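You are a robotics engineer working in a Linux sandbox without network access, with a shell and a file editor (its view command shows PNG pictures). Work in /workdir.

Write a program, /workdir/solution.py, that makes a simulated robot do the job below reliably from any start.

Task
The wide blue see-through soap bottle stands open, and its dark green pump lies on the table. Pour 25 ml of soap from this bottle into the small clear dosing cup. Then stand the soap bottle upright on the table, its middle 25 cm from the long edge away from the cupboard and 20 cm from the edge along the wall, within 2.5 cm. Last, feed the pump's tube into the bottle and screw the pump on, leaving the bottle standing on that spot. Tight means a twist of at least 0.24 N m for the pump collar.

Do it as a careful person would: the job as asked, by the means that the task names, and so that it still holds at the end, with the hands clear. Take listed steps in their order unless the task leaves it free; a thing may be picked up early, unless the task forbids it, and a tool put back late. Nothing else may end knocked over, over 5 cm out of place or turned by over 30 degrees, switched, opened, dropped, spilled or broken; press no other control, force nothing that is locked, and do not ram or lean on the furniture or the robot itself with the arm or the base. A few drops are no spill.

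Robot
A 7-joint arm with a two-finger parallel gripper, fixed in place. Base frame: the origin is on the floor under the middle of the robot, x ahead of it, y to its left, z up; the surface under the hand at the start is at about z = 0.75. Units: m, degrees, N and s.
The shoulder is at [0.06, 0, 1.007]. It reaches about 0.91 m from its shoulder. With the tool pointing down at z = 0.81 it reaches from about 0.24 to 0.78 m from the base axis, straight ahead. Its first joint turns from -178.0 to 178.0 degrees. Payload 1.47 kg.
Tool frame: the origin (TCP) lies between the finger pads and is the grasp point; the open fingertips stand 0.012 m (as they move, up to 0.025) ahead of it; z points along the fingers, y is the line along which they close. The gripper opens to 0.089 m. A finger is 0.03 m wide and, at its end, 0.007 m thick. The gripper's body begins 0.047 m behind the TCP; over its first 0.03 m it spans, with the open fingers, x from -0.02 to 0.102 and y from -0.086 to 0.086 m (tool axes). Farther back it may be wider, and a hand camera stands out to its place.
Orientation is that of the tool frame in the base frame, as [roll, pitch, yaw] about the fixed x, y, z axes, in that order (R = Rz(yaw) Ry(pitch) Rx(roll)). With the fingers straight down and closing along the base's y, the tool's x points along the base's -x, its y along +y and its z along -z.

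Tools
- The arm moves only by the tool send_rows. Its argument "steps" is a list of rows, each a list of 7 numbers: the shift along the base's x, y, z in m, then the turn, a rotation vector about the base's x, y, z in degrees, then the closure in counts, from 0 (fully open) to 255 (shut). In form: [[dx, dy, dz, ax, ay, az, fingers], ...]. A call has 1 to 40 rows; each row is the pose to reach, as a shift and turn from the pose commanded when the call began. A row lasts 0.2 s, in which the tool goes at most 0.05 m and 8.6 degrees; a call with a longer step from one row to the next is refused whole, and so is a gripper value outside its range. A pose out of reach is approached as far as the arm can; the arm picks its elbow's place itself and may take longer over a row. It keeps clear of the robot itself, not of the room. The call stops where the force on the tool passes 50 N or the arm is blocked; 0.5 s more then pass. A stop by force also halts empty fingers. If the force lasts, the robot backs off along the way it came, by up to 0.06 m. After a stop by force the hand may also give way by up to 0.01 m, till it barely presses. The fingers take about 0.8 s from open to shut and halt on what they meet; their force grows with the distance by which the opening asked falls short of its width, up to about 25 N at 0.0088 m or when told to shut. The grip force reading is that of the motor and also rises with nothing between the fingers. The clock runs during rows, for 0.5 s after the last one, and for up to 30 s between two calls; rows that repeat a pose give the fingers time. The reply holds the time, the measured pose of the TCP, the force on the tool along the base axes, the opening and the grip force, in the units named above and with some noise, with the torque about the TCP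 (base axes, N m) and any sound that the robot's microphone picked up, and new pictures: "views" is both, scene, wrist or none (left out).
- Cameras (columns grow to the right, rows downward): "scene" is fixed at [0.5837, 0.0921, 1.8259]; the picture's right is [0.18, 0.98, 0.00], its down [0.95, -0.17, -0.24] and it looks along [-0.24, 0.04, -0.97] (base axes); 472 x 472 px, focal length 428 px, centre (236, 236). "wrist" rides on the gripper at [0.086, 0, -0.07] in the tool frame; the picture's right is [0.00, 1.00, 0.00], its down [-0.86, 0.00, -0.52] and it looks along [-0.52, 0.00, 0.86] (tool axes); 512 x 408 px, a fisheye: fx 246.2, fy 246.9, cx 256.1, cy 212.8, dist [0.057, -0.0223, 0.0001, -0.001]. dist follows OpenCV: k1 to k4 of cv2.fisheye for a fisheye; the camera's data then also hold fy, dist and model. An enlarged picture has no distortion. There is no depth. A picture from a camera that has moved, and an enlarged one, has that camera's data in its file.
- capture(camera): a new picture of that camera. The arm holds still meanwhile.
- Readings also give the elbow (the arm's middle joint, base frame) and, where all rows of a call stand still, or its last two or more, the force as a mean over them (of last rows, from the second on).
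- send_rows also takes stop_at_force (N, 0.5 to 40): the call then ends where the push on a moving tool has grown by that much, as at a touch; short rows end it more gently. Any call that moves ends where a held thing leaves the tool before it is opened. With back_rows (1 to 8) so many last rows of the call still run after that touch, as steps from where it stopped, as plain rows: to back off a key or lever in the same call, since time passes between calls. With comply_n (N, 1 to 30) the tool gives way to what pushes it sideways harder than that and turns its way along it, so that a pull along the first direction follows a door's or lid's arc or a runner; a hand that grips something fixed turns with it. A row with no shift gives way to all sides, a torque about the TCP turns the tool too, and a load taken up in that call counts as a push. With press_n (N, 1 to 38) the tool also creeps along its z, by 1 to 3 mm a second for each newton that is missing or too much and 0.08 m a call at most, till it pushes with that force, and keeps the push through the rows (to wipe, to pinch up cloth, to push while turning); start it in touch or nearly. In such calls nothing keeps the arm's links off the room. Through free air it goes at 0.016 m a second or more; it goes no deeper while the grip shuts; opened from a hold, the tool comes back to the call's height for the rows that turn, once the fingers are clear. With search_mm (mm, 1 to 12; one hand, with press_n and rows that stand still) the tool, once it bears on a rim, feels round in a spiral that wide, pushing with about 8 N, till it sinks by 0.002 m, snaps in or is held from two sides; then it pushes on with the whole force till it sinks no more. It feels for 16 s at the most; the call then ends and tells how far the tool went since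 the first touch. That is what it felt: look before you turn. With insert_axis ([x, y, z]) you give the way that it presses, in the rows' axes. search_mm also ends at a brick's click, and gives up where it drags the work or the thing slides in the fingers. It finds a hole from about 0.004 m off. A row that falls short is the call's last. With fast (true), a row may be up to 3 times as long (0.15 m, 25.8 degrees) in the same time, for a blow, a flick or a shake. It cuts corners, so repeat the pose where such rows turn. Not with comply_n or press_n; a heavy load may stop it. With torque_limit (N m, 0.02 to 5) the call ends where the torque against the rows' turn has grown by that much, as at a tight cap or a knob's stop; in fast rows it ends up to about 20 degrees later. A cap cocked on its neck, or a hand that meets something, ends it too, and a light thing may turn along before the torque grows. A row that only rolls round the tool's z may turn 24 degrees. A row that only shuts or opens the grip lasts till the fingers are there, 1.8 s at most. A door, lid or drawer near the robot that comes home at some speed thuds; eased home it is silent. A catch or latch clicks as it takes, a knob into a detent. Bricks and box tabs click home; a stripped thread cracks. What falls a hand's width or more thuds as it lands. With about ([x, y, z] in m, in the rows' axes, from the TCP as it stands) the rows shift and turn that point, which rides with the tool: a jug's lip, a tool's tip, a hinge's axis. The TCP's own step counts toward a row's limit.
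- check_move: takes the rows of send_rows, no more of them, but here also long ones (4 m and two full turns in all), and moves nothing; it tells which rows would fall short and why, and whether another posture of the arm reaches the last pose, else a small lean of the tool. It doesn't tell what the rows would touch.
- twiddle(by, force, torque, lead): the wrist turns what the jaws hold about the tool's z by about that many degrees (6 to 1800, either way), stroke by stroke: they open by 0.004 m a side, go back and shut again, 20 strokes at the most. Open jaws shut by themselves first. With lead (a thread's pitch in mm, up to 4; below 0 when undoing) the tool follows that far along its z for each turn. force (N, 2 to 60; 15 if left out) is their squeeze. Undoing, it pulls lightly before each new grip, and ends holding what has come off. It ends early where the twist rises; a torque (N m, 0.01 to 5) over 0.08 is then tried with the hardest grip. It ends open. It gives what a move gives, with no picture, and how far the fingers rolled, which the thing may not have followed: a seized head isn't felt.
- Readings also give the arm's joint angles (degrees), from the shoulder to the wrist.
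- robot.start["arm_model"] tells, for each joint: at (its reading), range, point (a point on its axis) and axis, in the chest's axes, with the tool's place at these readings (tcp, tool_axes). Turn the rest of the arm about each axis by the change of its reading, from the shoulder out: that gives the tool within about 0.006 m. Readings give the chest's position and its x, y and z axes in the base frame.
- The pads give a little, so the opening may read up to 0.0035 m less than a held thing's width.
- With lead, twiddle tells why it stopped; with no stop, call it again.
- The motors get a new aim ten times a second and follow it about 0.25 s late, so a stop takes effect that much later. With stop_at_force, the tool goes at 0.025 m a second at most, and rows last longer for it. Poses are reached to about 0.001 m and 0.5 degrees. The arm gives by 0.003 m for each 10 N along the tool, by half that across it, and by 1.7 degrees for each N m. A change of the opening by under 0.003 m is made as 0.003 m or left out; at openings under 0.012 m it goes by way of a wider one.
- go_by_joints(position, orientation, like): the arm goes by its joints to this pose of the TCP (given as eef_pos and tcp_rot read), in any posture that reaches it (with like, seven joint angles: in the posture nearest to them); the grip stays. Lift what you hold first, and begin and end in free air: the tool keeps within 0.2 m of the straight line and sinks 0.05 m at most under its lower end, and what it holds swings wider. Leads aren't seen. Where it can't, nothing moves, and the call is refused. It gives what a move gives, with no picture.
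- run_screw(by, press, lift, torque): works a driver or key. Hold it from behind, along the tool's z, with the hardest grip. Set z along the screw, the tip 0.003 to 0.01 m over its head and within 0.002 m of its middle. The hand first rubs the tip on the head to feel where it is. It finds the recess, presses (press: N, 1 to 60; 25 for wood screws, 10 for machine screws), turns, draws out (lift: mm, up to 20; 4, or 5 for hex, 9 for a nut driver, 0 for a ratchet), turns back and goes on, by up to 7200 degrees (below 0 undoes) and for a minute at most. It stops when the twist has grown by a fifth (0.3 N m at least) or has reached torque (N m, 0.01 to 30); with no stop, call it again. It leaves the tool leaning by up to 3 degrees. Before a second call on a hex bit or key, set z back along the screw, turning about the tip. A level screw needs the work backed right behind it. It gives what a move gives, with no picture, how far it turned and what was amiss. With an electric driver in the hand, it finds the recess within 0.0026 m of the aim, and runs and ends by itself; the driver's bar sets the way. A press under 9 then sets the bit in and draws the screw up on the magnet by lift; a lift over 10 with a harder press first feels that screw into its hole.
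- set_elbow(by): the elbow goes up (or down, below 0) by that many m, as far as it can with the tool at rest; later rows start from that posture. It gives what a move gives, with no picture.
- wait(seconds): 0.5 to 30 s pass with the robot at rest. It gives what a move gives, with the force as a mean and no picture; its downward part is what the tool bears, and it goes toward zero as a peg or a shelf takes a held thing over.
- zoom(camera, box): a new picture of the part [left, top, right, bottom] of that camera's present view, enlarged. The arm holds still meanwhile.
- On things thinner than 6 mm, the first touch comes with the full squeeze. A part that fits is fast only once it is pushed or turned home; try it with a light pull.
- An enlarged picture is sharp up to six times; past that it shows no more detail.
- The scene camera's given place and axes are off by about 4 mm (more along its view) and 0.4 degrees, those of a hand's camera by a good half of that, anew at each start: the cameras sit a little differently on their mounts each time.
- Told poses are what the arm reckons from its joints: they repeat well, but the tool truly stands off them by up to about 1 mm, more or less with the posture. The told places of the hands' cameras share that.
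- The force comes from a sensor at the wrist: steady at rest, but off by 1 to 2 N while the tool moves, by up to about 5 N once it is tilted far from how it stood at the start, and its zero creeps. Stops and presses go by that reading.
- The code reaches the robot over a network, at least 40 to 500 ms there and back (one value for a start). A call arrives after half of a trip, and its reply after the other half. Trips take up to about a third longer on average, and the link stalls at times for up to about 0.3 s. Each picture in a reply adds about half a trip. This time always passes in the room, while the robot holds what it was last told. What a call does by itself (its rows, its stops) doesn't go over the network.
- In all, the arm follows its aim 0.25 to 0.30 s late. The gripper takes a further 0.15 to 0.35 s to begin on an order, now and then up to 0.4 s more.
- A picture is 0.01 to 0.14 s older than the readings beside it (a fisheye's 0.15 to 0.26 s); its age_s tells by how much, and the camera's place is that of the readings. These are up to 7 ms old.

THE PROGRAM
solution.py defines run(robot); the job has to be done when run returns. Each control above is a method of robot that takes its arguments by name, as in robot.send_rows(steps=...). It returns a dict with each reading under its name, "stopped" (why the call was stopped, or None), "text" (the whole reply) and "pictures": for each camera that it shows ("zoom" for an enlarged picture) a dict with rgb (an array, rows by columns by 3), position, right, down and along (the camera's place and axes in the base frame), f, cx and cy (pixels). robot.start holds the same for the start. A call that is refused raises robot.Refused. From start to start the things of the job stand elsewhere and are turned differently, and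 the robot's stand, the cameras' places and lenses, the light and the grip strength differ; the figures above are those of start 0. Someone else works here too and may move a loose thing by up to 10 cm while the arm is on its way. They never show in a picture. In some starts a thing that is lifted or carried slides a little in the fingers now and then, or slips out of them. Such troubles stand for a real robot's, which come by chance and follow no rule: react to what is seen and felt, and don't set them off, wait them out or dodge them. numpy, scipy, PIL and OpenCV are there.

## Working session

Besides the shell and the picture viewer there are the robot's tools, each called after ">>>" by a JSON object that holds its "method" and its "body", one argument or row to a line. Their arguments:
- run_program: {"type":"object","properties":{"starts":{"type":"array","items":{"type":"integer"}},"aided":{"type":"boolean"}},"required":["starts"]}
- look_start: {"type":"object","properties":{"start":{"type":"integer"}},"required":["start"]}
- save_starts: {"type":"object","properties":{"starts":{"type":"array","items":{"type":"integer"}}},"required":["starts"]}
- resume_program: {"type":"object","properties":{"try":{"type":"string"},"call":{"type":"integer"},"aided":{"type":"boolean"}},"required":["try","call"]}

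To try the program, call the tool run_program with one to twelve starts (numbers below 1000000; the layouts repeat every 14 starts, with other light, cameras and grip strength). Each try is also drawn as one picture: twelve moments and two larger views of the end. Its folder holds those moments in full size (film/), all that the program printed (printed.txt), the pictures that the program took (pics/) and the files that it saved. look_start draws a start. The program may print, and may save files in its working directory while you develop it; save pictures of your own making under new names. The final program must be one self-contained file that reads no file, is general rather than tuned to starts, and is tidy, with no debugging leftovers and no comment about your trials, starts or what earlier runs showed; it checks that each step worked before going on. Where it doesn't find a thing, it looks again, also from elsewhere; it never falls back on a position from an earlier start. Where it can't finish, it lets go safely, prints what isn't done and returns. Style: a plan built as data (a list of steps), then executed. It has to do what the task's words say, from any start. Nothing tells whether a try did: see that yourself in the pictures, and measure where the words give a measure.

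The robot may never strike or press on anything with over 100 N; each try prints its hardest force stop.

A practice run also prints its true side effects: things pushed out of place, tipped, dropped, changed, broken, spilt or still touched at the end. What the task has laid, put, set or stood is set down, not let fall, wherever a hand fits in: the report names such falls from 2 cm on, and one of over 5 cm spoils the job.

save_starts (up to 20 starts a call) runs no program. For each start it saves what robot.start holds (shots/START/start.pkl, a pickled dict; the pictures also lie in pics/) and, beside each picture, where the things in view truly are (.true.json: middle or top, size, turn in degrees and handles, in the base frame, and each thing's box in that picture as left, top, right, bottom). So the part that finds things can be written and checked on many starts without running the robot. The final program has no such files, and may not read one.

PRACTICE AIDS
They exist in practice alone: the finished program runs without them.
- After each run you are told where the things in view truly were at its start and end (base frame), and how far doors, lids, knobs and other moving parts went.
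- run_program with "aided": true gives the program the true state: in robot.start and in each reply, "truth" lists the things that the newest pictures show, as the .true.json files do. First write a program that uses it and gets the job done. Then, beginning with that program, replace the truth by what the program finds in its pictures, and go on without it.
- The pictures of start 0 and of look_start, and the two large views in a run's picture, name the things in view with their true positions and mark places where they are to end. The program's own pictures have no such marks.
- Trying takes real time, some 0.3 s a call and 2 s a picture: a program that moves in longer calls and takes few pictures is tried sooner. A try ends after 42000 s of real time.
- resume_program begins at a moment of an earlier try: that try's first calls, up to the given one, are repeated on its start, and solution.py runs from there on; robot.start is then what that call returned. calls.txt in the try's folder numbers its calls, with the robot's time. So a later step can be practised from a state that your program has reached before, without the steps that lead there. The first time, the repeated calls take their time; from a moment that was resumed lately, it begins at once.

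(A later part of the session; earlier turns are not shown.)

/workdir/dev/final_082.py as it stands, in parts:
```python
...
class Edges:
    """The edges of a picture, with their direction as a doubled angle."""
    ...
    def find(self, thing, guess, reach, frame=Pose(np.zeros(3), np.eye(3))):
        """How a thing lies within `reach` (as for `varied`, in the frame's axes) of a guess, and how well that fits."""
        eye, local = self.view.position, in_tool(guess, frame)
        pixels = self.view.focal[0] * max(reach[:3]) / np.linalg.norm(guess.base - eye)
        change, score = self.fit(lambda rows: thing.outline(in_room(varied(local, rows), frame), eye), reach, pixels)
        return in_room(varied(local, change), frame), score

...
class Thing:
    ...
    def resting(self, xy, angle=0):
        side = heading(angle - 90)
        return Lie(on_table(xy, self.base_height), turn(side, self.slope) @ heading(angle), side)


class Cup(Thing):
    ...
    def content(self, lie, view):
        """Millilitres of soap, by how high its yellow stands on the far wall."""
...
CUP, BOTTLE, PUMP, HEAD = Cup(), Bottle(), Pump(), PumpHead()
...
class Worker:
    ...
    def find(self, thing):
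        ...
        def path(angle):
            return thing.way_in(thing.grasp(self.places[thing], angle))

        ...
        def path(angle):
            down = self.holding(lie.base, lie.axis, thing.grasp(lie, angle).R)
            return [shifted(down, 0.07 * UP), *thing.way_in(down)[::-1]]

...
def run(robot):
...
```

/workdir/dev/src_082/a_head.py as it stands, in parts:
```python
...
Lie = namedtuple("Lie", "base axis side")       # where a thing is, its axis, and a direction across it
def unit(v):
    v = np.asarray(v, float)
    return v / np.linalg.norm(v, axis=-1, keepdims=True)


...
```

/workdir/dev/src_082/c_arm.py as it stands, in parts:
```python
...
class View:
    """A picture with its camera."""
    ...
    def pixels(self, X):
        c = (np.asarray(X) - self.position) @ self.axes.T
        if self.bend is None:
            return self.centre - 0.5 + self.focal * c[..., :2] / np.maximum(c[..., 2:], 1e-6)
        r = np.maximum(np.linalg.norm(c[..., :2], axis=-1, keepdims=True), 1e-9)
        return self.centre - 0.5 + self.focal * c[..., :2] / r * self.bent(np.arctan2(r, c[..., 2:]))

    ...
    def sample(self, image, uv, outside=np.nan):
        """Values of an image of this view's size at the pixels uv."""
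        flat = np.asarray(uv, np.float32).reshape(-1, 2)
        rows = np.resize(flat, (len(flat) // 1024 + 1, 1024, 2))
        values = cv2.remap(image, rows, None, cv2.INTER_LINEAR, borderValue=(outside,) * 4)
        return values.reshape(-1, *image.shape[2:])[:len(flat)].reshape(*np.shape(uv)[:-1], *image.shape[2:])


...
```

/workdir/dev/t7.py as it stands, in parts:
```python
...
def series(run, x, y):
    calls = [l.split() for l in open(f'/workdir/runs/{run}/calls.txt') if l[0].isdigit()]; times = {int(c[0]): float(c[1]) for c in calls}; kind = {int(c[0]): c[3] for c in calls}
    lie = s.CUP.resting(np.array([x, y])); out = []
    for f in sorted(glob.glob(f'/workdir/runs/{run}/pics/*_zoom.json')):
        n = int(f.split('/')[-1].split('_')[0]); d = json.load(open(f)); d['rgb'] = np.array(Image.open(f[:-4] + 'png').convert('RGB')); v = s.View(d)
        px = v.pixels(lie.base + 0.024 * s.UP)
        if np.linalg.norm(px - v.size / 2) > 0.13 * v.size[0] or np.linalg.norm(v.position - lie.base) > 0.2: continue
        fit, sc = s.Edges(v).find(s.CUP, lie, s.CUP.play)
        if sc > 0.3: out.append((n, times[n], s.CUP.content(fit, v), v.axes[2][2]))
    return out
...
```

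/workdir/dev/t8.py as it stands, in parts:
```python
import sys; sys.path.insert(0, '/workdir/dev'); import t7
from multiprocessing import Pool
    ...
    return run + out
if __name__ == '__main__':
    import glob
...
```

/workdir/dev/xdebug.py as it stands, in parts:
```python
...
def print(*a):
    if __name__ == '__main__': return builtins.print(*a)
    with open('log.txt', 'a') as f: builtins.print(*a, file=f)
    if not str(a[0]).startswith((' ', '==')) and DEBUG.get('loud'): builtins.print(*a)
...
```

```bash
cd /workdir; cat > dev/t9.py <<'E'
"""Offline: cache the far-wall 'yellow' maps of the cup's close-ups."""
import sys, glob, json, pickle, importlib.util, numpy as np
from PIL import Image
from multiprocessing import Pool
sys.path.insert(0, '/workdir/dev')
spec = importlib.util.spec_from_file_location('s', '/workdir/dev/final_082.py'); s = importlib.util.module_from_spec(spec); spec.loader.exec_module(s)
CUPS = {0: (0.328, -0.102), 1: (0.381, 0.006), 2: (0.529, 0.003), 3: (0.481, 0.243), 4: (0.416, -0.035), 5: (0.467, -0.096), 6: (0.506, 0.082), 7: (0.469, 0.05), 8: (0.268, 0.007), 9: (0.755, 0.079), 10: (0.395, 0.117), 11: (0.288, -0.186), 12: (0.678, -0.079), 13: (0.519, 0.0)}
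def load(f):
    d = json.load(open(f)); d['rgb'] = np.array(Image.open(f[:-4] + 'png').convert('RGB')); return s.View(d)
def one(run):
    lie = s.CUP.resting(np.array(CUPS[int(run.split('start')[1]) % 14])); out = []
    calls = {int(c[0]): c for c in (l.split() for l in open(f'/workdir/runs/{run}/calls.txt') if l[0].isdigit())}
    for f in sorted(glob.glob(f'/workdir/runs/{run}/pics/*_zoom.json')):
        n = int(f.split('/')[-1].split('_')[0]); v = load(f)
        px = v.pixels(lie.base + 0.024 * s.UP)
        if np.linalg.norm(px - v.size / 2) > 0.13 * v.size[0] or np.linalg.norm(v.position - lie.base) > 0.2: continue
        fit, sc = s.Edges(v).find(s.CUP, lie, s.CUP.play)
        if sc > 0.3:
            d = s.CUP.content(fit, v)
            if d > 12: out.append(dict(run=run, n=n, f=f, fit=tuple(np.array(x) for x in fit), dose=d, prev=[calls[k][3] if k in calls else None for k in (n - 2, n - 1)], down=v.axes[2][2]))
    return out
if __name__ == '__main__':
    runs = [d.split('/')[-1] for k in sys.argv[1:] for d in sorted(glob.glob(f'/workdir/runs/{k}_start*'))]
    rows = sum(Pool(2).map(one, runs, 1), [])
    pickle.dump(rows, open(f'/workdir/dev/levels_{sys.argv[1]}.pkl', 'wb')); print(len(rows))
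E
time timeout 570 python3 dev/t9.py 077 080 081 082 072; sed -n 1,90p dev/src/a_head.py; cat dev/src/c_arm.py | sed -n 1,166p
```

```text
302
"""Dose soap into a cup, stand the bottle on its spot, and screw its pump on.

The job is the list PLAN at the end of this file. Each step looks before it acts and checks
what it did. Lengths are in metres, angles in degrees, places in the robot's base frame.
"""
import math
from collections import Counter, defaultdict, namedtuple

import cv2
import numpy as np
from scipy import ndimage
from scipy.spatial.transform import Rotation

UP = np.array([0.0, 0.0, 1.0])
TABLE_Z = 0.75


class Trouble(Exception):
    """A step did not work; the message says what was seen or felt."""


# ---------------------------------------------------------------- geometry

Pose = namedtuple("Pose", "p R")
Lie = namedtuple("Lie", "base axis side")       # where a thing is, its axis, and a direction across it


def unit(v):
    v = np.asarray(v, float)
    return v / np.linalg.norm(v, axis=-1, keepdims=True)


def turn(axis, degrees):
    return Rotation.from_rotvec(unit(axis) * math.radians(degrees)).as_matrix()


def turn_onto(a, b):
    """The smallest rotation that takes direction a to direction b."""
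    return Rotation.align_vectors([unit(b)], [unit(a)])[0].as_matrix()


def angle_between(a, b):
    return math.degrees(math.acos(np.clip(unit(a) @ unit(b), -1, 1)))


def heading(degrees):
    return np.array([math.cos(math.radians(degrees)), math.sin(math.radians(degrees)), 0.0])


def bearing(v):
    return math.degrees(math.atan2(v[1], v[0]))


def wrapped(degrees):
    return (degrees + 180) % 360 - 180


def on_table(xy, height=0.0):
    return np.array([xy[0], xy[1], TABLE_Z + height])


def hand_axes(azimuth, pitch):
    """Tool axes with the fingers toward `azimuth`, `pitch` below level, the camera above or ahead."""
    ahead, a = heading(azimuth), math.radians(pitch)
    z = ahead * math.cos(a) - UP * math.sin(a)
    x = ahead * math.sin(a) + UP * math.cos(a)
    return np.column_stack([x, np.cross(z, x), z])


def shifted(pose, by):
    return Pose(pose.p + by, pose.R)


def between(a, b, shares):
    spin = Rotation.from_matrix(b.R @ a.R.T).as_rotvec()
    return [Pose(a.p + (b.p - a.p) * s, Rotation.from_rotvec(spin * s).as_matrix() @ a.R) for s in shares]


def in_tool(lie, pose):
    return Lie((lie.base - pose.p) @ pose.R, lie.axis @ pose.R, lie.side @ pose.R)


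def in_room(lie, pose):
    return Lie(pose.p + lie.base @ pose.R.T, lie.axis @ pose.R.T, lie.side @ pose.R.T)


def varied(lie, rows):
    """Lies near a given one: rows of a shift, a tilt as a rotation vector, and a roll about the axis."""
    spin = Rotation.from_rotvec(rows[..., 3:6], degrees=True) * Rotation.from_rotvec(rows[..., 6:] * lie.axis, degrees=True)
    return Lie(lie.base + rows[..., :3], spin.apply(lie.axis), spin.apply(lie.side))

# ---------------------------------------------------------------- the robot

ROW_TIME = 0.2


class View:
    """A picture with its camera."""

    def __init__(self, picture):
        self.rgb = np.asarray(picture["rgb"], np.float32)
        self.position = np.array(picture["position"], float)
        self.axes = unit([picture["right"], picture["down"], picture["along"]])
        self.focal = np.array([picture["f"], picture.get("fy", picture["f"])])
        self.centre = np.array([picture["cx"], picture["cy"]])
        self.bend = picture["dist"] if picture.get("model") == "fisheye" else None
        self.size = np.array(self.rgb.shape[1::-1])

    def pixels(self, X):
        c = (np.asarray(X) - self.position) @ self.axes.T
        if self.bend is None:
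            return self.centre - 0.5 + self.focal * c[..., :2] / np.maximum(c[..., 2:], 1e-6)
        r = np.maximum(np.linalg.norm(c[..., :2], axis=-1, keepdims=True), 1e-9)
        return self.centre - 0.5 + self.focal * c[..., :2] / r * self.bent(np.arctan2(r, c[..., 2:]))

    def bent(self, a):
        return a * np.polyval([*self.bend[::-1], 1], np.minimum(a, 1.4) ** 2)

    def rays(self):
        """The direction in which each pixel looks."""
        xy = (np.dstack(np.meshgrid(*map(np.arange, self.size))) + 0.5 - self.centre) / self.focal
        if self.bend is None:
            return unit(np.concatenate([xy, np.ones_like(xy[..., :1])], axis=-1)) @ self.axes
        r = np.maximum(np.linalg.norm(xy, axis=-1, keepdims=True), 1e-9)
        angles = np.linspace(0, 1.5, 300)
        a = np.interp(r, self.bent(angles), angles)
        return np.concatenate([xy / r * np.sin(a), np.cos(a)], axis=-1) @ self.axes

    def on_table(self):
        """Where each pixel's ray meets the table's plane."""
        rays = self.rays()
        return self.position + rays * (TABLE_Z - self.position[2]) / np.minimum(rays[..., 2:], -1e-3)

    def sample(self, image, uv, outside=np.nan):
        """Values of an image of this view's size at the pixels uv."""
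        flat = np.asarray(uv, np.float32).reshape(-1, 2)
        rows = np.resize(flat, (len(flat) // 1024 + 1, 1024, 2))
        values = cv2.remap(image, rows, None, cv2.INTER_LINEAR, borderValue=(outside,) * 4)
        return values.reshape(-1, *image.shape[2:])[:len(flat)].reshape(*np.shape(uv)[:-1], *image.shape[2:])


class Arm:
    """The robot's controls in terms of poses and postures."""

    def __init__(self, robot, room):
        self.robot = robot
        self.linkage = Linkage(robot.start)
        self.planner = Planner(self.linkage, room)
        self.closure = 0
        self.reply = robot.start
        self.lens = View(robot.start["pictures"]["wrist"])
        self.mount = Pose((self.lens.position - self.pose.p) @ self.pose.R, self.lens.axes @ self.pose.R)
        self.camera_error = np.zeros(3)         # how far the hand's camera sits from its told place

    @property
    def pose(self):
        return Pose(np.array(self.reply["eef_pos"]), Rotation.from_euler("xyz", self.reply["tcp_rot"], degrees=True).as_matrix())

    @property
    def q(self):
        return np.array(self.reply["joint angles"])

    @property
    def opening(self):
        return self.reply["grip_width"]

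    def call(self, control, **arguments):
        reply = getattr(self.robot, control)(**arguments)
        if "eef_pos" in reply:
            self.reply = reply
        return reply

    def follow(self, poses, **options):
        """Goes through the poses, a row each; returns why it stopped early, or None."""
        for i in range(0, len(poses), 40):
            here = self.pose
            rows = [[*(pose.p - here.p).tolist(), *Rotation.from_matrix(pose.R @ here.R.T).as_rotvec(degrees=True).tolist(),
                     self.closure] for pose in poses[i:i + 40]]
            stopped = self.call("send_rows", steps=rows, **options)["stopped"]
            if stopped:
                return stopped
        return None

    def nudge(self, shifts):
        """Shifts the commanded pose, a row for each shift."""
        self.call("send_rows", steps=[[*shift.tolist(), 0, 0, 0, self.closure] for shift in shifts])

    def line(self, goal, stride=0.03, **options):
        """Goes straight to a pose, easing in and out."""
        here = self.pose
        spin = math.degrees(Rotation.from_matrix(goal.R @ here.R.T).magnitude())
        count = math.ceil(1.5 * max(np.linalg.norm(goal.p - here.p) / stride, spin / 6, 0.1))
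        s = np.arange(1, count + 1) / count
        return self.follow(between(here, goal, s * s * (3 - 2 * s)), **options)

    def move(self, goal, stride=0.03):
        """A straight move that nothing may stop."""
        stopped = self.line(goal, stride)
        if stopped or np.linalg.norm(self.pose.p - goal.p) > 0.006:
            raise Trouble(f"a move did not arrive: {stopped}")

    def travel(self, q_goal, tool_balls, upright=None):
        """Goes through free air to a posture; returns whether it got there."""
        route = self.planner.route(self.q, q_goal, tool_balls, upright)
        if route is None:
            return False
        for q_from, q_to in zip([self.q, *route], route):
            hops = math.ceil(max(np.abs((q_to - q_from) / [50, 40, 50, 50, 50, 50, 120]).max(), 0.01))
            for i in range(1, hops + 1):
                if not self.hop(q_from + (q_to - q_from) * i / hops):
                    return False
        return True

    def hop(self, q):
        pose = self.linkage.pose(q)
        try:
            reply = self.call("go_by_joints", position=pose.p.tolist(), like=q.tolist(),
                              orientation=Rotation.from_matrix(pose.R).as_euler("xyz", degrees=True).tolist())
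        except self.robot.Refused:
            return False
        if reply["stopped"]:
            raise Trouble(f"a move did not arrive: {reply['stopped']}")
        return True

    def open_to(self, width):
        self.closure = int(round(255 * (1 - min(width, WIDEST) / WIDEST)))
        self.call("send_rows", steps=[[0, 0, 0, 0, 0, 0, self.closure]])

    def shut(self):
        self.open_to(0.0)

    def rest(self, seconds):
        self.call("wait", seconds=seconds)

    def overview(self):
        return View(self.call("capture", camera="scene")["pictures"]["scene"])

    def picture(self):
        return self.corrected(self.call("capture", camera="wrist")["pictures"]["wrist"])

    def close_up(self, balls):
        """An enlarged picture from the hand's camera that takes in these balls."""
        pose, lens = self.pose, self.lens
        lens.position, lens.axes = pose.p + pose.R @ self.mount.p, self.mount.R @ pose.R.T
        middles = lens.pixels(balls[:, :3])
        radii = lens.focal[0] * np.arctan((balls[:, 3:] + 0.008) / np.linalg.norm(balls[:, :3] - lens.position, axis=1, keepdims=True))
        low, high = (middles - radii).min(axis=0), (middles + radii).max(axis=0)
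        half = np.clip((high - low).max() / 2, 42, 190)
        u, v = np.clip((low + high) / 2, half, lens.size - half)
        box = [int(u - half), int(v - half), int(u + half), int(v + half)]
        return self.corrected(self.call("zoom", camera="wrist", box=box)["pictures"]["zoom"])

    def corrected(self, picture):
        view = View(picture)
        view.position -= self.pose.R @ self.camera_error
        return view
real	6m55.504s
user	13m27.018s
sys	0m14.867s
```

```bash
cd /workdir; cat > dev/t10.py <<'E'
import sys, pickle, numpy as np, cv2
sys.path.insert(0, '/workdir/dev'); import t9; from t9 import s
from scipy import ndimage
UP = s.UP
def edge(lie, view, lo=-60, hi=61):
    height, angle = np.meshgrid(np.arange(0, 0.046, 0.0001), np.radians(np.arange(lo, hi)), indexing="ij")
    away = s.unit((lie.base - view.position) * [1, 1, 0])
    out = np.cos(angle)[..., None] * away + np.sin(angle)[..., None] * np.cross(UP, away)
    wall = lie.base + height[..., None] * UP + (0.01765 + 0.127 * height)[..., None] * out
    rgb = view.sample(view.rgb, view.pixels(wall), 0.0)
    red, green, blue = np.moveaxis(np.log(rgb + 4), -1, 0)
    y = green - blue - 1.1 * (red - green); y = y - np.median(y[-40:])
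    top = np.nonzero(np.median(y, axis=1) > 0.16)[0][-1]
    return y, top, rgb
if __name__ == '__main__':
    rows = pickle.load(open('/workdir/dev/levels_077.pkl', 'rb'))
    for r in rows:
        y, top, rgb = edge(s.Lie(*r['fit']), t9.load(r['f']))
        r['y'], r['top'], r['rgb'] = y[top - 60:top + 30].astype(np.float32), top, rgb[top - 60:top + 30].astype(np.uint8)
    pickle.dump(rows, open('/workdir/dev/levels_maps.pkl', 'wb'))
    pick = [r for r in rows if r['run'] in ('082_start138', '081_start120', '080_start123', '082_start129', '082_start135', '077_start123') and r['dose'] > 17][:48]
    tiles = []
    for r in pick:
        t = cv2.resize(r['rgb'][::-1], None, fx=2, fy=2, interpolation=cv2.INTER_LINEAR)[..., ::-1].copy()
        cv2.putText(t, f"{r['run'][:3]}/{r['run'][9:]} {r['dose']:.1f} {r['prev'][1][:4]}", (2, 12), 0, 0.42, (0, 0, 255), 1); tiles.append(t)
    while len(tiles) % 6: tiles.append(0 * tiles[0])
    cv2.imwrite('/workdir/dev/t.png', np.vstack([np.hstack(tiles[i:i + 6]) for i in range(0, len(tiles), 6)]))
E
python3 dev/t10.py
```

```text
(no output)
```

View /workdir/dev/t.png

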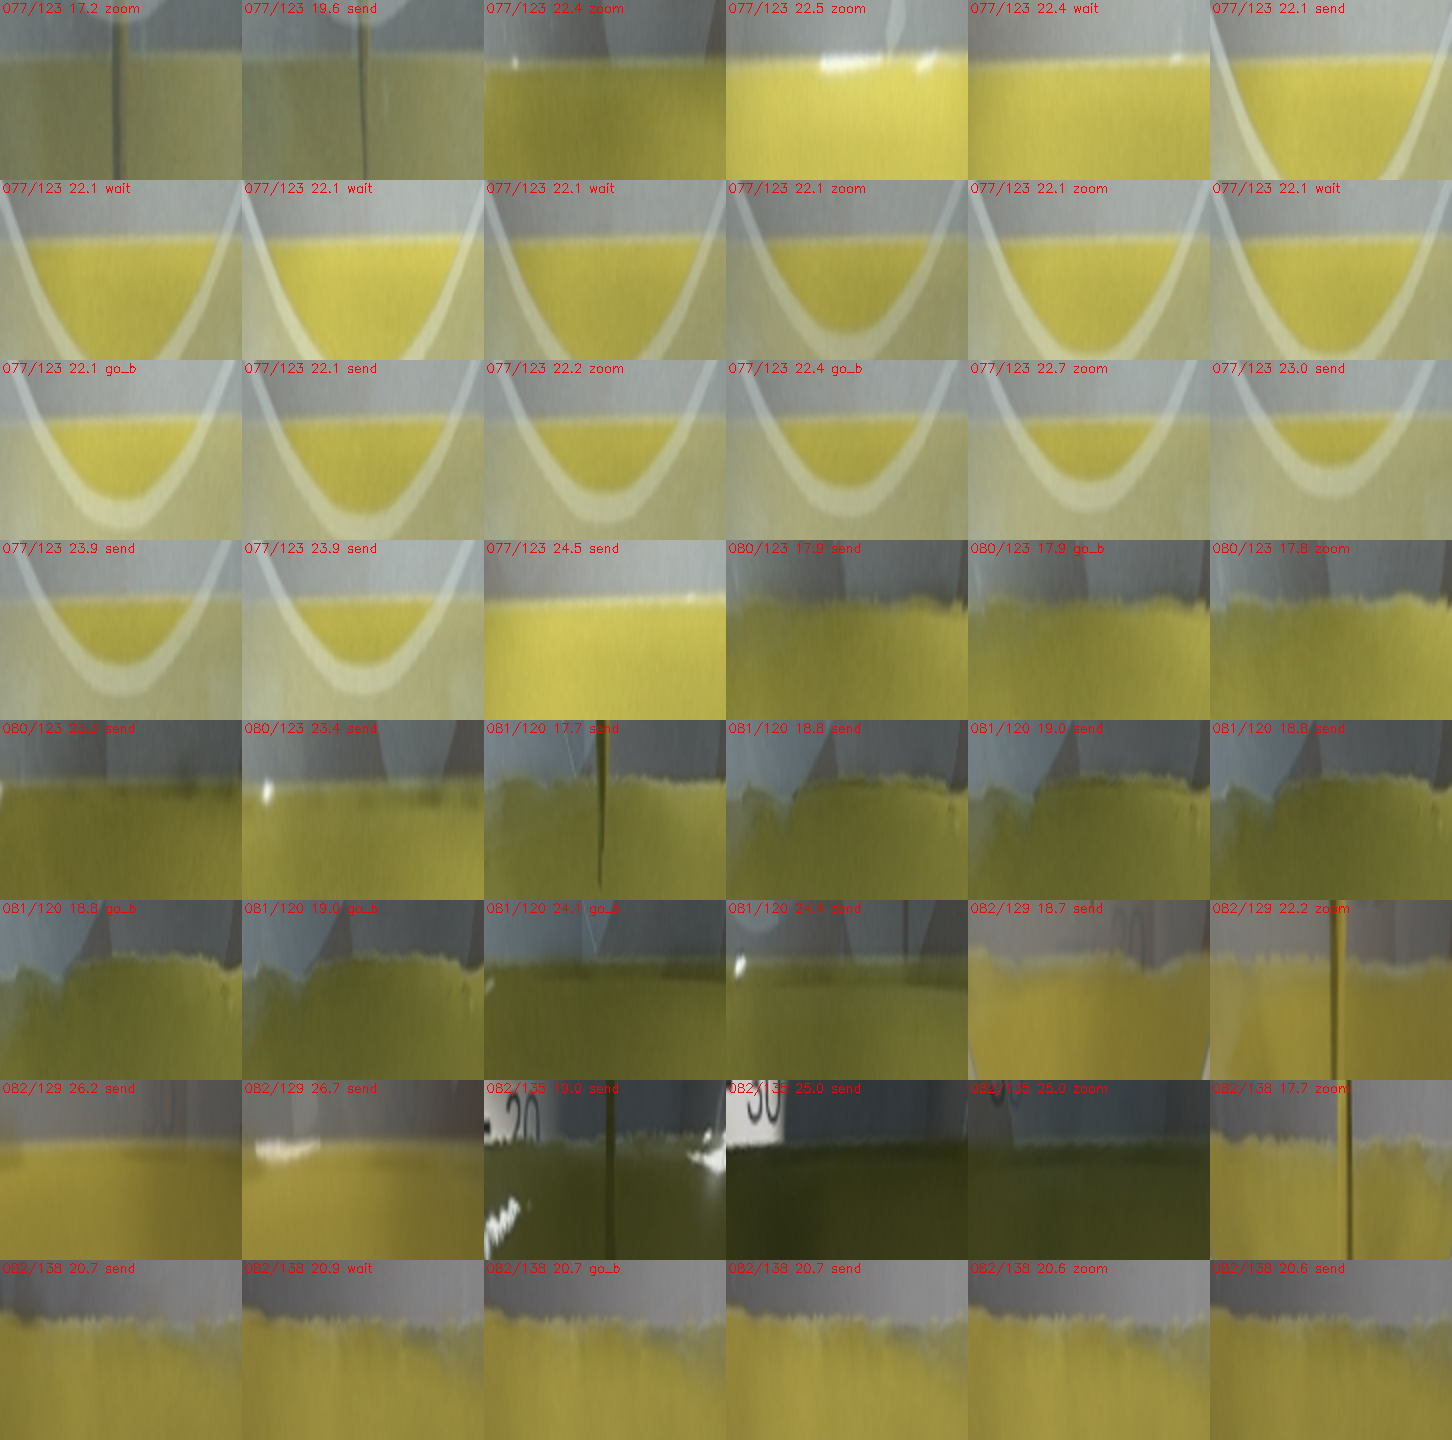

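```bash
cd /workdir; cat > dev/t11.py <<'E'
import pickle, numpy as np
from scipy import ndimage
rows = pickle.load(open('/workdir/dev/levels_maps.pkl', 'rb'))
ANG = np.arange(-60, 61); use = (np.abs(ANG) >= 13) & (np.abs(ANG) <= 50)
def rough(r):
    y = r['y'][:, use]
    near = y[35:]      # 2.5 mm below the top to 3 mm above
    h = np.clip((near - 0.08) / 0.16, 0, 1).sum(axis=0) * 0.1
    a = ANG[use]
    res = h - np.polyval(np.polyfit(a, h, 2), a)
    return np.median(np.abs(res)), res.std()
last = None
for r in rows:
    if r['run'] != last: print('\n' + r['run'][:3] + '/' + r['run'][9:], end=' '); last = r['run']; down = r['down']
    if abs(r['down'] - down) > 0.1: print('|', end=' ')
    down = r['down']
    m, sd = rough(r); print(f"{r['dose']:.1f}:{100*m:.0f}", end=' ')
E
python3 dev/t11.py
```

```text
077/117 13.1:14 16.2:17 18.7:10 21.1:27 | 25.4:6 
077/118 13.4:13 16.3:11 18.8:11 | 23.5:6 
077/119 13.3:9 16.4:8 20.6:13 | 24.3:7 
077/120 14.9:29 17.2:16 19.5:10 | 22.5:18 22.2:12 | 22.2:10 | 21.9:18 22.1:18 22.0:27 22.0:29 21.9:30 21.9:29 21.9:32 21.9:31 21.7:17 21.7:21 21.7:17 21.6:19 21.6:18 20.9:14 21.0:16 26.7:15 29.4:15 | 31.1:2 
077/121 14.6:11 17.4:9 19.6:20 | 24.4:4 
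077/122 12.8:11 15.7:10 17.6:10 20.7:20 | 24.6:3 
077/123 13.2:5 15.4:4 17.2:4 19.6:8 | 22.4:3 | 22.5:7 | 22.4:2 | 22.1:11 22.1:16 22.1:16 22.1:17 22.1:16 22.1:17 22.1:18 22.1:17 22.1:16 22.2:18 22.4:24 22.7:21 23.0:20 23.9:23 23.9:23 | 24.5:2 
077/124 12.3:1 14.0:3 15.5:2 17.2:2 19.7:1 | 22.4:9 | 22.5:12 | 22.4:9 | 22.2:2 22.4:2 22.2:3 22.2:2 22.2:2 22.2:2 22.2:2 22.2:2 22.2:2 22.5:2 22.6:1 23.0:1 23.4:1 23.9:1 24.0:1 | 24.6:6 
077/125 13.4:9 16.3:9 19.0:10 | 24.1:5 
077/126 12.4:13 14.8:12 17.9:10 20.9:9 | 23.8:6 
077/127 13.5:14 16.1:11 19.1:11 | 24.9:9 
077/128 13.9:29 16.2:13 19.1:9 22.4:13 | 26.5:7 
080/116 12.8:21 15.5:39 18.4:12 | 22.1:3 23.3:4 | 23.4:5 
080/118 13.4:9 15.3:11 | 20.3:4 22.9:5 26.0:5 | 26.1:4 
080/120 12.7:15 14.8:14 17.8:11 | 20.5:2 21.4:2 22.4:2 24.4:3 | 24.8:5 
080/123 14.6:11 16.4:11 | 17.9:9 17.9:7 17.8:8 23.3:4 | 23.4:11 
080/124 12.0:11 14.6:9 16.1:12 18.6:9 | 22.1:1 23.1:2 | 23.3:8 
080/128 14.6:14 17.7:11 | 21.7:3 22.7:3 24.3:4 | 24.4:5 
081/117 12.3:15 14.9:3 17.8:3 | 20.6:4 21.1:3 21.4:3 22.1:2 22.7:3 24.0:2 | 24.3:2 
081/120 13.3:6 15.9:6 17.7:10 | 18.8:14 19.0:13 18.8:14 18.8:13 19.0:14 24.1:5 | 24.4:5 
081/121 14.2:13 15.9:14 18.8:17 | 23.8:4 23.9:5 24.4:4 | 24.5:5 
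081/123 12.7:9 16.1:11 17.6:12 | 23.4:2 24.0:1 | 24.1:15 
081/125 12.0:10 14.9:12 18.1:15 | 23.4:3 23.5:3 23.8:4 24.3:4 | 24.4:4 
081/126 14.8:13 17.9:17 | 23.3:4 23.5:4 24.0:4 | 24.1:6 
082/129 12.2:14 16.2:16 18.7:10 22.2:12 | 26.2:2 | 26.7:7 
082/130 14.6:14 17.2:17 19.1:12 22.1:9 | 26.2:2 | 26.5:4 
082/131 12.0:29 14.7:12 15.0:15 18.8:10 20.7:12 | 26.0:3 | 26.2:5 
082/132 12.0:7 13.3:15 16.9:16 19.2:8 | 24.3:3 | 24.4:3 
082/133 13.3:6 15.3:15 18.1:15 21.1:7 | 24.9:4 | 25.1:4 
082/134 13.0:6 15.5:10 18.1:18 20.7:10 | 24.9:4 | 25.1:5 
082/135 13.1:10 16.2:13 19.0:15 | 25.0:4 | 25.0:3 
082/136 13.0:10 16.1:18 17.8:14 21.0:11 | 24.9:2 | 25.1:4 
082/137 13.0:15 15.0:16 17.8:8 19.7:12 | 26.2:4 | 26.4:16 
082/138 14.6:10 17.7:10 20.7:8 | 20.9:9 20.7:8 20.7:7 20.6:8 20.6:8 20.7:8 28.9:2 | 29.0:5 
082/139 14.9:12 17.3:13 19.3:14 | 26.2:3 | 26.4:4 
082/140 14.2:10 16.6:35 19.3:19 | 25.8:4 | 26.0:5 
072/111 13.1:14 14.7:13 17.7:8 20.2:7 | 24.4:5 
072/112 13.1:12 15.4:18 17.8:15 20.9:10 | 24.5:6 
072/113 13.4:10 15.5:16 17.6:18 19.5:8 | 24.4:4 
072/114 13.4:13 16.1:14 18.1:12 20.7:19 | 24.3:5 
072/115 12.4:14 14.8:12 17.8:11 20.9:12 | 24.3:6 
072/116 14.3:9 17.3:10 20.3:7 | 24.6:3 
```

```bash
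cd /workdir; cat > dev/t12.py <<'E'
import pickle, numpy as np
from scipy import ndimage
rows = pickle.load(open('/workdir/dev/levels_maps.pkl', 'rb'))
ANG = np.arange(-60, 61)
last = None
for r in rows:
    if r['run'] != last: last, seg, down = r['run'], 0, r['down']
    if abs(r['down'] - down) > 0.1: seg += 1
    down = r['down']; r['seg'] = seg; k = r['run'][:3] + '/' + r['run'][9:]
    stuck = {'077/120': 23, '080/123': 18, '081/120': 20, '082/138': 21}
    if seg == 0: r['lab'] = None if k in ('077/123', '077/124', '081/117') else 'stream'
    elif k in stuck and r['dose'] < stuck[k]: r['lab'] = 'stuck' if seg < 3 else None
    elif k[:3] == '077' and seg == 3: r['lab'] = None
    else: r['lab'] = 'smooth1' if seg == 1 and k[:2] == '08' else 'smooth2'
def h_sum(r, lo=0.08, w=0.16):
    return np.clip((r['y'][35:] - lo) / w, 0, 1).sum(axis=0) * 0.1
def h_grad(r, p=2):
    y = ndimage.gaussian_filter(r['y'], (1.5, 1.0))[30:]
    g = np.maximum(-np.diff(y, axis=0), 0) ** p
    return (g * np.arange(len(g))[:, None]).sum(0) / g.sum(0) * 0.1
def h_arg(r):
    g = -ndimage.gaussian_filter(r['y'], (2, 1.0), order=(1, 0))[30:]
    i = g.argmax(0); j = np.arange(g.shape[1]); i = np.clip(i, 1, len(g) - 2)
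    a, b, c = g[i - 1, j], g[i, j], g[i + 1, j]
    return (i + 0.5 * (a - c) / (a - 2 * b + c - 1e-9)) * 0.1
def h_top(r, t=0.16):
    y = ndimage.gaussian_filter(r['y'], (1, 1.0))[20:]
    i = len(y) - 1 - (y[::-1] > t).argmax(0); i = np.clip(i, 0, len(y) - 2); j = np.arange(y.shape[1])
    return (i + np.clip((y[i, j] - t) / (y[i, j] - y[i + 1, j] + 1e-9), 0, 1)) * 0.1
def poly(h, use, deg=2):
    a = ANG[use]; return np.median(np.abs(h[use] - np.polyval(np.polyfit(a, h[use], deg), a)))
def lag(h, use, n):
    d = np.abs(h[n:-n] - (h[2 * n:] + h[:-2 * n]) / 2); return np.median(d[use[n:-n] & use[2 * n:] & use[:-2 * n]])
if __name__ == '__main__':
  for hn, hf in dict(sum=h_sum, sum2=lambda r: h_sum(r, 0.1, 0.1), grad=h_grad, grad4=lambda r: h_grad(r, 4), arg=h_arg, top=h_top).items():
    H = [hf(r) for r in rows]
    for un, use in dict(a50=(np.abs(ANG) >= 13) & (np.abs(ANG) <= 50), a60=np.abs(ANG) >= 8).items():
        for mn, mf in dict(poly=poly, lag3=lambda h, u: lag(h, u, 3), lag6=lambda h, u: lag(h, u, 6), lag9=lambda h, u: lag(h, u, 9)).items():
            v = {}
            for r, h in zip(rows, H): v.setdefault(r['lab'], []).append(1000 * mf(h, use))
            print(f"{hn:6}{un} {mn}: smooth1 max {max(v['smooth1']):4.0f} smooth2 90% {np.percentile(v['smooth2'], 90):4.0f} max {max(v['smooth2']):4.0f} | stuck min {min(v['stuck']):4.0f} stream 5% {np.percentile(v['stream'], 5):4.0f} min {min(v['stream']):4.0f}  ratio {min(v['stuck']) / max(v['smooth1']):.2f}")
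E
python3 dev/t12.py
```

```text
sum   a50 poly: smooth1 max   49 smooth2 90%  169 max  241 | stuck min   68 stream 5%   70 min   55  ratio 1.39
sum   a50 lag3: smooth1 max   58 smooth2 90%   58 max   93 | stuck min   50 stream 5%   48 min   40  ratio 0.87
sum   a50 lag6: smooth1 max   52 smooth2 90%   96 max  157 | stuck min   89 stream 5%   69 min   58  ratio 1.71
sum   a50 lag9: smooth1 max   71 smooth2 90%  174 max  238 | stuck min   78 stream 5%   73 min   45  ratio 1.10
sum   a60 poly: smooth1 max  130 smooth2 90%  199 max  227 | stuck min   97 stream 5%   86 min   70  ratio 0.75
sum   a60 lag3: smooth1 max   58 smooth2 90%   54 max   91 | stuck min   56 stream 5%   52 min   43  ratio 0.97
sum   a60 lag6: smooth1 max   52 smooth2 90%   89 max  114 | stuck min   92 stream 5%   73 min   49  ratio 1.75
sum   a60 lag9: smooth1 max   62 smooth2 90%  169 max  202 | stuck min   85 stream 5%   80 min   56  ratio 1.37
sum2  a50 poly: smooth1 max   53 smooth2 90%  154 max  177 | stuck min   69 stream 5%   70 min   59  ratio 1.30
sum2  a50 lag3: smooth1 max   53 smooth2 90%   63 max  104 | stuck min   47 stream 5%   49 min   41  ratio 0.88
sum2  a50 lag6: smooth1 max   55 smooth2 90%   79 max  170 | stuck min   87 stream 5%   68 min   61  ratio 1.59
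sum2  a50 lag9: smooth1 max   69 smooth2 90%  113 max  209 | stuck min   77 stream 5%   76 min   51  ratio 1.12
sum2  a60 poly: smooth1 max  130 smooth2 90%  169 max  225 | stuck min   98 stream 5%   86 min   71  ratio 0.75
sum2  a60 lag3: smooth1 max   59 smooth2 90%   55 max  101 | stuck min   57 stream 5%   52 min   47  ratio 0.97
sum2  a60 lag6: smooth1 max   54 smooth2 90%   78 max  134 | stuck min   92 stream 5%   72 min   54  ratio 1.70
sum2  a60 lag9: smooth1 max   67 smooth2 90%  116 max  172 | stuck min   87 stream 5%   79 min   57  ratio 1.29
grad  a50 poly: smooth1 max   44 smooth2 90%   67 max  148 | stuck min   46 stream 5%   72 min   18  ratio 1.03
grad  a50 lag3: smooth1 max   44 smooth2 90%   40 max   70 | stuck min   36 stream 5%   38 min   25  ratio 0.83
grad  a50 lag6: smooth1 max   60 smooth2 90%   66 max   98 | stuck min   48 stream 5%   62 min   27  ratio 0.79
grad  a50 lag9: smooth1 max   54 smooth2 90%   81 max  130 | stuck min   52 stream 5%   74 min   30  ratio 0.97
grad  a60 poly: smooth1 max  110 smooth2 90%  111 max  160 | stuck min   74 stream 5%   89 min   36  ratio 0.67
grad  a60 lag3: smooth1 max   42 smooth2 90%   39 max   68 | stuck min   37 stream 5%   40 min   26  ratio 0.87
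grad  a60 lag6: smooth1 max   54 smooth2 90%   58 max   94 | stuck min   57 stream 5%   71 min   31  ratio 1.05
grad  a60 lag9: smooth1 max   45 smooth2 90%   70 max  118 | stuck min   57 stream 5%   80 min   30  ratio 1.28
grad4 a50 poly: smooth1 max   49 smooth2 90%   73 max  151 | stuck min   62 stream 5%   81 min   34  ratio 1.26
grad4 a50 lag3: smooth1 max   49 smooth2 90%   48 max   61 | stuck min   36 stream 5%   42 min   24  ratio 0.73
grad4 a50 lag6: smooth1 max   63 smooth2 90%   84 max  115 | stuck min   62 stream 5%   63 min   23  ratio 0.99
grad4 a50 lag9: smooth1 max   68 smooth2 90%   96 max  158 | stuck min   67 stream 5%   70 min   27  ratio 1.00
grad4 a60 poly: smooth1 max  114 smooth2 90%  113 max  159 | stuck min   96 stream 5%   89 min   36  ratio 0.84
grad4 a60 lag3: smooth1 max   49 smooth2 90%   47 max   60 | stuck min   42 stream 5%   45 min   23  ratio 0.87
grad4 a60 lag6: smooth1 max   70 smooth2 90%   68 max   89 | stuck min   70 stream 5%   74 min   26  ratio 0.99
grad4 a60 lag9: smooth1 max   54 smooth2 90%   82 max  130 | stuck min   63 stream 5%   71 min   25  ratio 1.17
arg   a50 poly: smooth1 max   55 smooth2 90%   84 max  121 | stuck min   62 stream 5%   68 min   44  ratio 1.13
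arg   a50 lag3: smooth1 max   58 smooth2 90%   56 max   79 | stuck min   35 stream 5%   44 min   17  ratio 0.60
arg   a50 lag6: smooth1 max   71 smooth2 90%   97 max  109 | stuck min   62 stream 5%   72 min   27  ratio 0.87
arg   a50 lag9: smooth1 max   90 smooth2 90%  111 max  152 | stuck min   57 stream 5%   67 min   36  ratio 0.63
arg   a60 poly: smooth1 max  105 smooth2 90%  120 max  161 | stuck min   73 stream 5%   89 min   42  ratio 0.69
arg   a60 lag3: smooth1 max   58 smooth2 90%   55 max   81 | stuck min   40 stream 5%   45 min   20  ratio 0.68
arg   a60 lag6: smooth1 max   72 smooth2 90%   78 max  116 | stuck min   71 stream 5%   77 min   34  ratio 0.99
arg   a60 lag9: smooth1 max   58 smooth2 90%   94 max  134 | stuck min   78 stream 5%   83 min   35  ratio 1.35
top   a50 poly: smooth1 max   55 smooth2 90%  152 max  229 | stuck min   61 stream 5%   62 min   49  ratio 1.11
top   a50 lag3: smooth1 max   38 smooth2 90%   34 max   56 | stuck min   36 stream 5%   36 min   27  ratio 0.94
top   a50 lag6: smooth1 max   40 smooth2 90%   55 max  254 | stuck min   71 stream 5%   60 min   35  ratio 1.77
top   a50 lag9: smooth1 max   62 smooth2 90%  105 max  418 | stuck min   52 stream 5%   61 min   27  ratio 0.84
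top   a60 poly: smooth1 max  118 smooth2 90%  234 max  305 | stuck min   93 stream 5%   79 min   61  ratio 0.79
top   a60 lag3: smooth1 max   37 smooth2 90%   35 max   50 | stuck min   40 stream 5%   37 min   28  ratio 1.07
top   a60 lag6: smooth1 max   37 smooth2 90%   57 max  149 | stuck min   79 stream 5%   61 min   28  ratio 2.14
top   a60 lag9: smooth1 max   47 smooth2 90%  132 max  346 | stuck min   70 stream 5%   73 min   38  ratio 1.48
```

```bash
cd /workdir; cat > dev/t13.py <<'E'
import sys; sys.path.insert(0, '/workdir/dev')
from t12 import *
for sig in (1, (1, 1.5), (1.5, 1.5)):
  for lo, w in ((0.12, 0.08), (0.13, 0.06), (0.14, 0.04)):
    for start in (45,):
      H = [np.clip((ndimage.gaussian_filter(r['y'], sig)[start:75] - lo) / w, 0, 1).sum(axis=0) * 0.1 for r in rows]
      for n in (5, 6, 7):
        v = {}
        for r, h in zip(rows, H): v.setdefault(r['lab'], []).append(1000 * np.median(np.abs(h[n:-n] - (h[2 * n:] + h[:-2 * n]) / 2)))
        print(f"{sig} {lo} {start} lag{n}: smooth1 max {max(v['smooth1']):4.0f} smooth2 90% {np.percentile(v['smooth2'], 90):4.0f} max {max(v['smooth2']):4.0f} | stuck min {min(v['stuck']):4.0f} stream 5% {np.percentile(v['stream'], 5):4.0f} min {min(v['stream']):4.0f}  ratio {min(v['stuck']) / max(v['smooth1']):.2f}")
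E
python3 dev/t13.py
```

```text
1 0.12 45 lag5: smooth1 max   40 smooth2 90%   41 max   61 | stuck min   54 stream 5%   64 min   41  ratio 1.34
1 0.12 45 lag6: smooth1 max   43 smooth2 90%   43 max   64 | stuck min   61 stream 5%   71 min   50  ratio 1.44
1 0.12 45 lag7: smooth1 max   44 smooth2 90%   47 max   75 | stuck min   75 stream 5%   78 min   55  ratio 1.70
1 0.13 45 lag5: smooth1 max   42 smooth2 90%   42 max   63 | stuck min   54 stream 5%   61 min   45  ratio 1.29
1 0.13 45 lag6: smooth1 max   43 smooth2 90%   45 max   66 | stuck min   62 stream 5%   73 min   41  ratio 1.43
1 0.13 45 lag7: smooth1 max   48 smooth2 90%   47 max   74 | stuck min   76 stream 5%   78 min   54  ratio 1.57
1 0.14 45 lag5: smooth1 max   45 smooth2 90%   43 max   60 | stuck min   55 stream 5%   64 min   40  ratio 1.21
1 0.14 45 lag6: smooth1 max   44 smooth2 90%   43 max   63 | stuck min   61 stream 5%   72 min   43  ratio 1.40
1 0.14 45 lag7: smooth1 max   48 smooth2 90%   47 max   81 | stuck min   73 stream 5%   79 min   51  ratio 1.50
(1, 1.5) 0.12 45 lag5: smooth1 max   32 smooth2 90%   34 max   49 | stuck min   47 stream 5%   55 min   33  ratio 1.48
(1, 1.5) 0.12 45 lag6: smooth1 max   36 smooth2 90%   37 max   58 | stuck min   61 stream 5%   66 min   39  ratio 1.68
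(1, 1.5) 0.12 45 lag7: smooth1 max   39 smooth2 90%   45 max   79 | stuck min   61 stream 5%   68 min   44  ratio 1.57
(1, 1.5) 0.13 45 lag5: smooth1 max   34 smooth2 90%   35 max   50 | stuck min   49 stream 5%   55 min   32  ratio 1.44
(1, 1.5) 0.13 45 lag6: smooth1 max   41 smooth2 90%   39 max   59 | stuck min   58 stream 5%   64 min   40  ratio 1.43
(1, 1.5) 0.13 45 lag7: smooth1 max   42 smooth2 90%   44 max   76 | stuck min   61 stream 5%   69 min   44  ratio 1.45
(1, 1.5) 0.14 45 lag5: smooth1 max   36 smooth2 90%   35 max   50 | stuck min   48 stream 5%   55 min   29  ratio 1.33
(1, 1.5) 0.14 45 lag6: smooth1 max   41 smooth2 90%   38 max   56 | stuck min   57 stream 5%   66 min   39  ratio 1.40
(1, 1.5) 0.14 45 lag7: smooth1 max   43 smooth2 90%   43 max   76 | stuck min   60 stream 5%   66 min   47  ratio 1.39
(1.5, 1.5) 0.12 45 lag5: smooth1 max   33 smooth2 90%   35 max   51 | stuck min   46 stream 5%   54 min   32  ratio 1.41
(1.5, 1.5) 0.12 45 lag6: smooth1 max   35 smooth2 90%   36 max   56 | stuck min   60 stream 5%   66 min   39  ratio 1.70
(1.5, 1.5) 0.12 45 lag7: smooth1 max   36 smooth2 90%   43 max   78 | stuck min   60 stream 5%   69 min   42  ratio 1.65
(1.5, 1.5) 0.13 45 lag5: smooth1 max   35 smooth2 90%   34 max   50 | stuck min   47 stream 5%   55 min   30  ratio 1.36
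(1.5, 1.5) 0.13 45 lag6: smooth1 max   36 smooth2 90%   36 max   55 | stuck min   61 stream 5%   66 min   36  ratio 1.70
(1.5, 1.5) 0.13 45 lag7: smooth1 max   36 smooth2 90%   43 max   71 | stuck min   59 stream 5%   70 min   41  ratio 1.64
(1.5, 1.5) 0.14 45 lag5: smooth1 max   36 smooth2 90%   33 max   48 | stuck min   49 stream 5%   56 min   28  ratio 1.34
(1.5, 1.5) 0.14 45 lag6: smooth1 max   36 smooth2 90%   35 max   52 | stuck min   56 stream 5%   65 min   36  ratio 1.56
(1.5, 1.5) 0.14 45 lag7: smooth1 max   37 smooth2 90%   40 max   77 | stuck min   59 stream 5%   69 min   40  ratio 1.62
```

```bash
cd /workdir; cat dev/ed.py; cat dev/xdebug.py | head -80; grep -n "dose" dev/src/e1_hand.py dev/src/d2_survey.py dev/src/b_plan.py
```

```text
import glob
def sub(a,b,count=1):
    hits=[f for f in sorted(glob.glob('/workdir/dev/src/*.py')) if a in open(f).read()]
    assert len(hits)==1,(hits,a); s=open(hits[0]).read(); assert count==0 or s.count(a)==count,(s.count(a),a); open(hits[0],'w').write(s.replace(a,b))
def cut(a,z,b):
    hits=[f for f in sorted(glob.glob('/workdir/dev/src/*.py')) if a in open(f).read()]
    assert len(hits)==1,(hits,a); s=open(hits[0]).read(); i=s.index(a); j=s.index(z,i+1) if z else len(s); open(hits[0],'w').write(s[:i]+b+s[j:])


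# ======== development wrapper (never part of the final program)
import pickle, time, os, glob
import builtins
LAST = [None]
def print(*a):
    if __name__ == '__main__': return builtins.print(*a)
    with open('log.txt', 'a') as f: builtins.print(*a, file=f)
    if not str(a[0]).startswith((' ', '==')) and DEBUG.get('loud'): builtins.print(*a)
np.set_printoptions(precision=4, suppress=True, linewidth=200)
NAMES = {CUP: 'dosing cup', BOTTLE: 'soap pump bottle', PUMP: 'pump swivel', HEAD: 'pump swivel'}
THINGS = dict(CUP=CUP, BOTTLE=BOTTLE, PUMP=PUMP, HEAD=HEAD)
TRUTH, FITS, J = {}, [], [None]
class Pk(pickle.Pickler):
    def persistent_id(self, o):
        for k, t in THINGS.items():
            if o is t: return k
        if J[0] is not None and o is J[0].arm.robot: return 'robot'
        if type(o).__name__ in ('Job','Room','Arm','Linkage','Planner','View','Survey'):
            if id(o) in self.seen: return ('ref', id(o))
            self.seen[id(o)] = o
            return ('obj', id(o), type(o).__name__, dict(o.__dict__))
        if type(o).__name__ in ('Pose','Lie'): return ('nt', type(o).__name__, list(o))
class Un(pickle.Unpickler):
    def persistent_load(self, k):
        if k == 'robot': return self.robot
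        if isinstance(k, str): return THINGS[k]
        if k[0] == 'nt': return globals()[k[1]](*k[2])
        if k[0] == 'ref': return self.seen[k[1]]
        o = self.seen[k[1]] = object.__new__(globals()[k[2]]); o.__dict__.update(k[3]); return o
def save(job, name):
    with open(name, 'wb') as f:
        p = Pk(f); p.seen = {}; p.dump(job)
def say(tag):
    r = J[0].arm.reply
    print(f"   {tag} t {r['t']} p {r['eef_pos']} rot {r['tcp_rot']} F {r.get('mean force', r['force'])} T {r['ft_torque']} w {r['grip_width']} {r['finger_force']} {(r['stopped'] or '')[:90]}")
_call = Arm.call
def call(self, control, **k):
    r = LAST[0] = _call(self, control, **k)
    for t in r.get('truth', []): TRUTH[t['name']] = t
    if control == 'send_rows' and (r['stopped'] or 'press_n' in k) and DEBUG.get('moves', 1): say(control + str({a: b for a, b in k.items() if a != 'steps'}))
    return r
Arm.call = call
KEPT = [0]
def keep(view, **k):
    KEPT[0] += 1; d = dict(view.__dict__); d['rgb'] = d['rgb'].astype(np.uint8)
    pickle.dump(dict(view=d, pose=list(J[0].arm.pose), truth=dict(TRUTH), t=J[0].arm.reply['t'], cam=J[0].arm.camera_error, **k), open(f'keep_{KEPT[0]:03d}.pkl', 'wb'))
_find = Edges.find
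def find(self, thing, guess, *reach):
    t0 = time.process_time(); lie, s = _find(self, thing, guess, *reach); t = TRUTH.get(NAMES[thing]); e = ''
    if t:
        c = lie.base + lie.axis * {CUP: 0.024, BOTTLE: -0.067}.get(thing, 0); e = ((c - np.array(t.get('pivot', t['centre']))) * 1000).round(1)
    pose = J[0].arm.pose; g = in_tool(lie, pose)
    if thing.name in DEBUG.get('keep', ()): keep(self.view, thing=[k for k in THINGS if THINGS[k] is thing][0], guess=list(guess), found=list(lie), held=J[0].held is thing, score=s)
    if DEBUG.get('fits', 1):
        print(f"      fit {thing.name} s {s:.2f} moved {((lie.base - guess.base) * 1000).round(1)} err {e}" + (f" grip {(g.base * 1000).round(1)} th {math.degrees(math.atan2(g.axis[0], g.axis[2])):.1f} y {g.axis[1] * 57:.1f} {g.side.round(1)}" if J[0].held is thing else f" side {bearing(lie.side):.0f} ax {lie.axis.round(2)}" if thing in (PUMP, HEAD) else '') + f" {time.process_time() - t0:.1f}s")
    return lie, s
Edges.find = find
_feel = Job.feel_for_neck
def feel(self):
    t, p = self.arm.reply['t'], self.arm.pose.p; _feel(self); print(f"tapped {(self.arm.reply['t'] - t) / 1.7:.0f} moved {((self.arm.pose.p - p) * 1000).round(1)} az {self.side} F {self.arm.reply['force']}")
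Job.feel_for_neck = feel
_read = Job.read_cup
def read_cup(self, confirm=True):
    r = _read(self, confirm)
    print(f"      dose {self.dose:.1f} t {self.arm.reply['t']} tilt {self.tilt if self.held else 0:.1f}")
    return r
Job.read_cup = read_cup
if DEBUG.get('dry'):
    def dry(job):
        azimuth = job.reach({a: [job.pouring(a, tilt) for tilt in (40, 55, 70, 85, 100)] for a in range(-180, 180, 15)}, ignore=CUP, mind_load=True)
        job.confirm(CUP); job.check_firm_grip(); job.dose = 25
    PLAN[:] = [s._replace(act=dry) if s.title.startswith('pour') else s for s in PLAN]
_attempt = attempt
class Stop(Exception): pass
def attempt(job, title, act, refusal):
    if title == DEBUG.get('stop'): raise Stop
    print(f"== {title} t {job.arm.reply['t']}")
    ok = _attempt(job, title, act, refusal)
```

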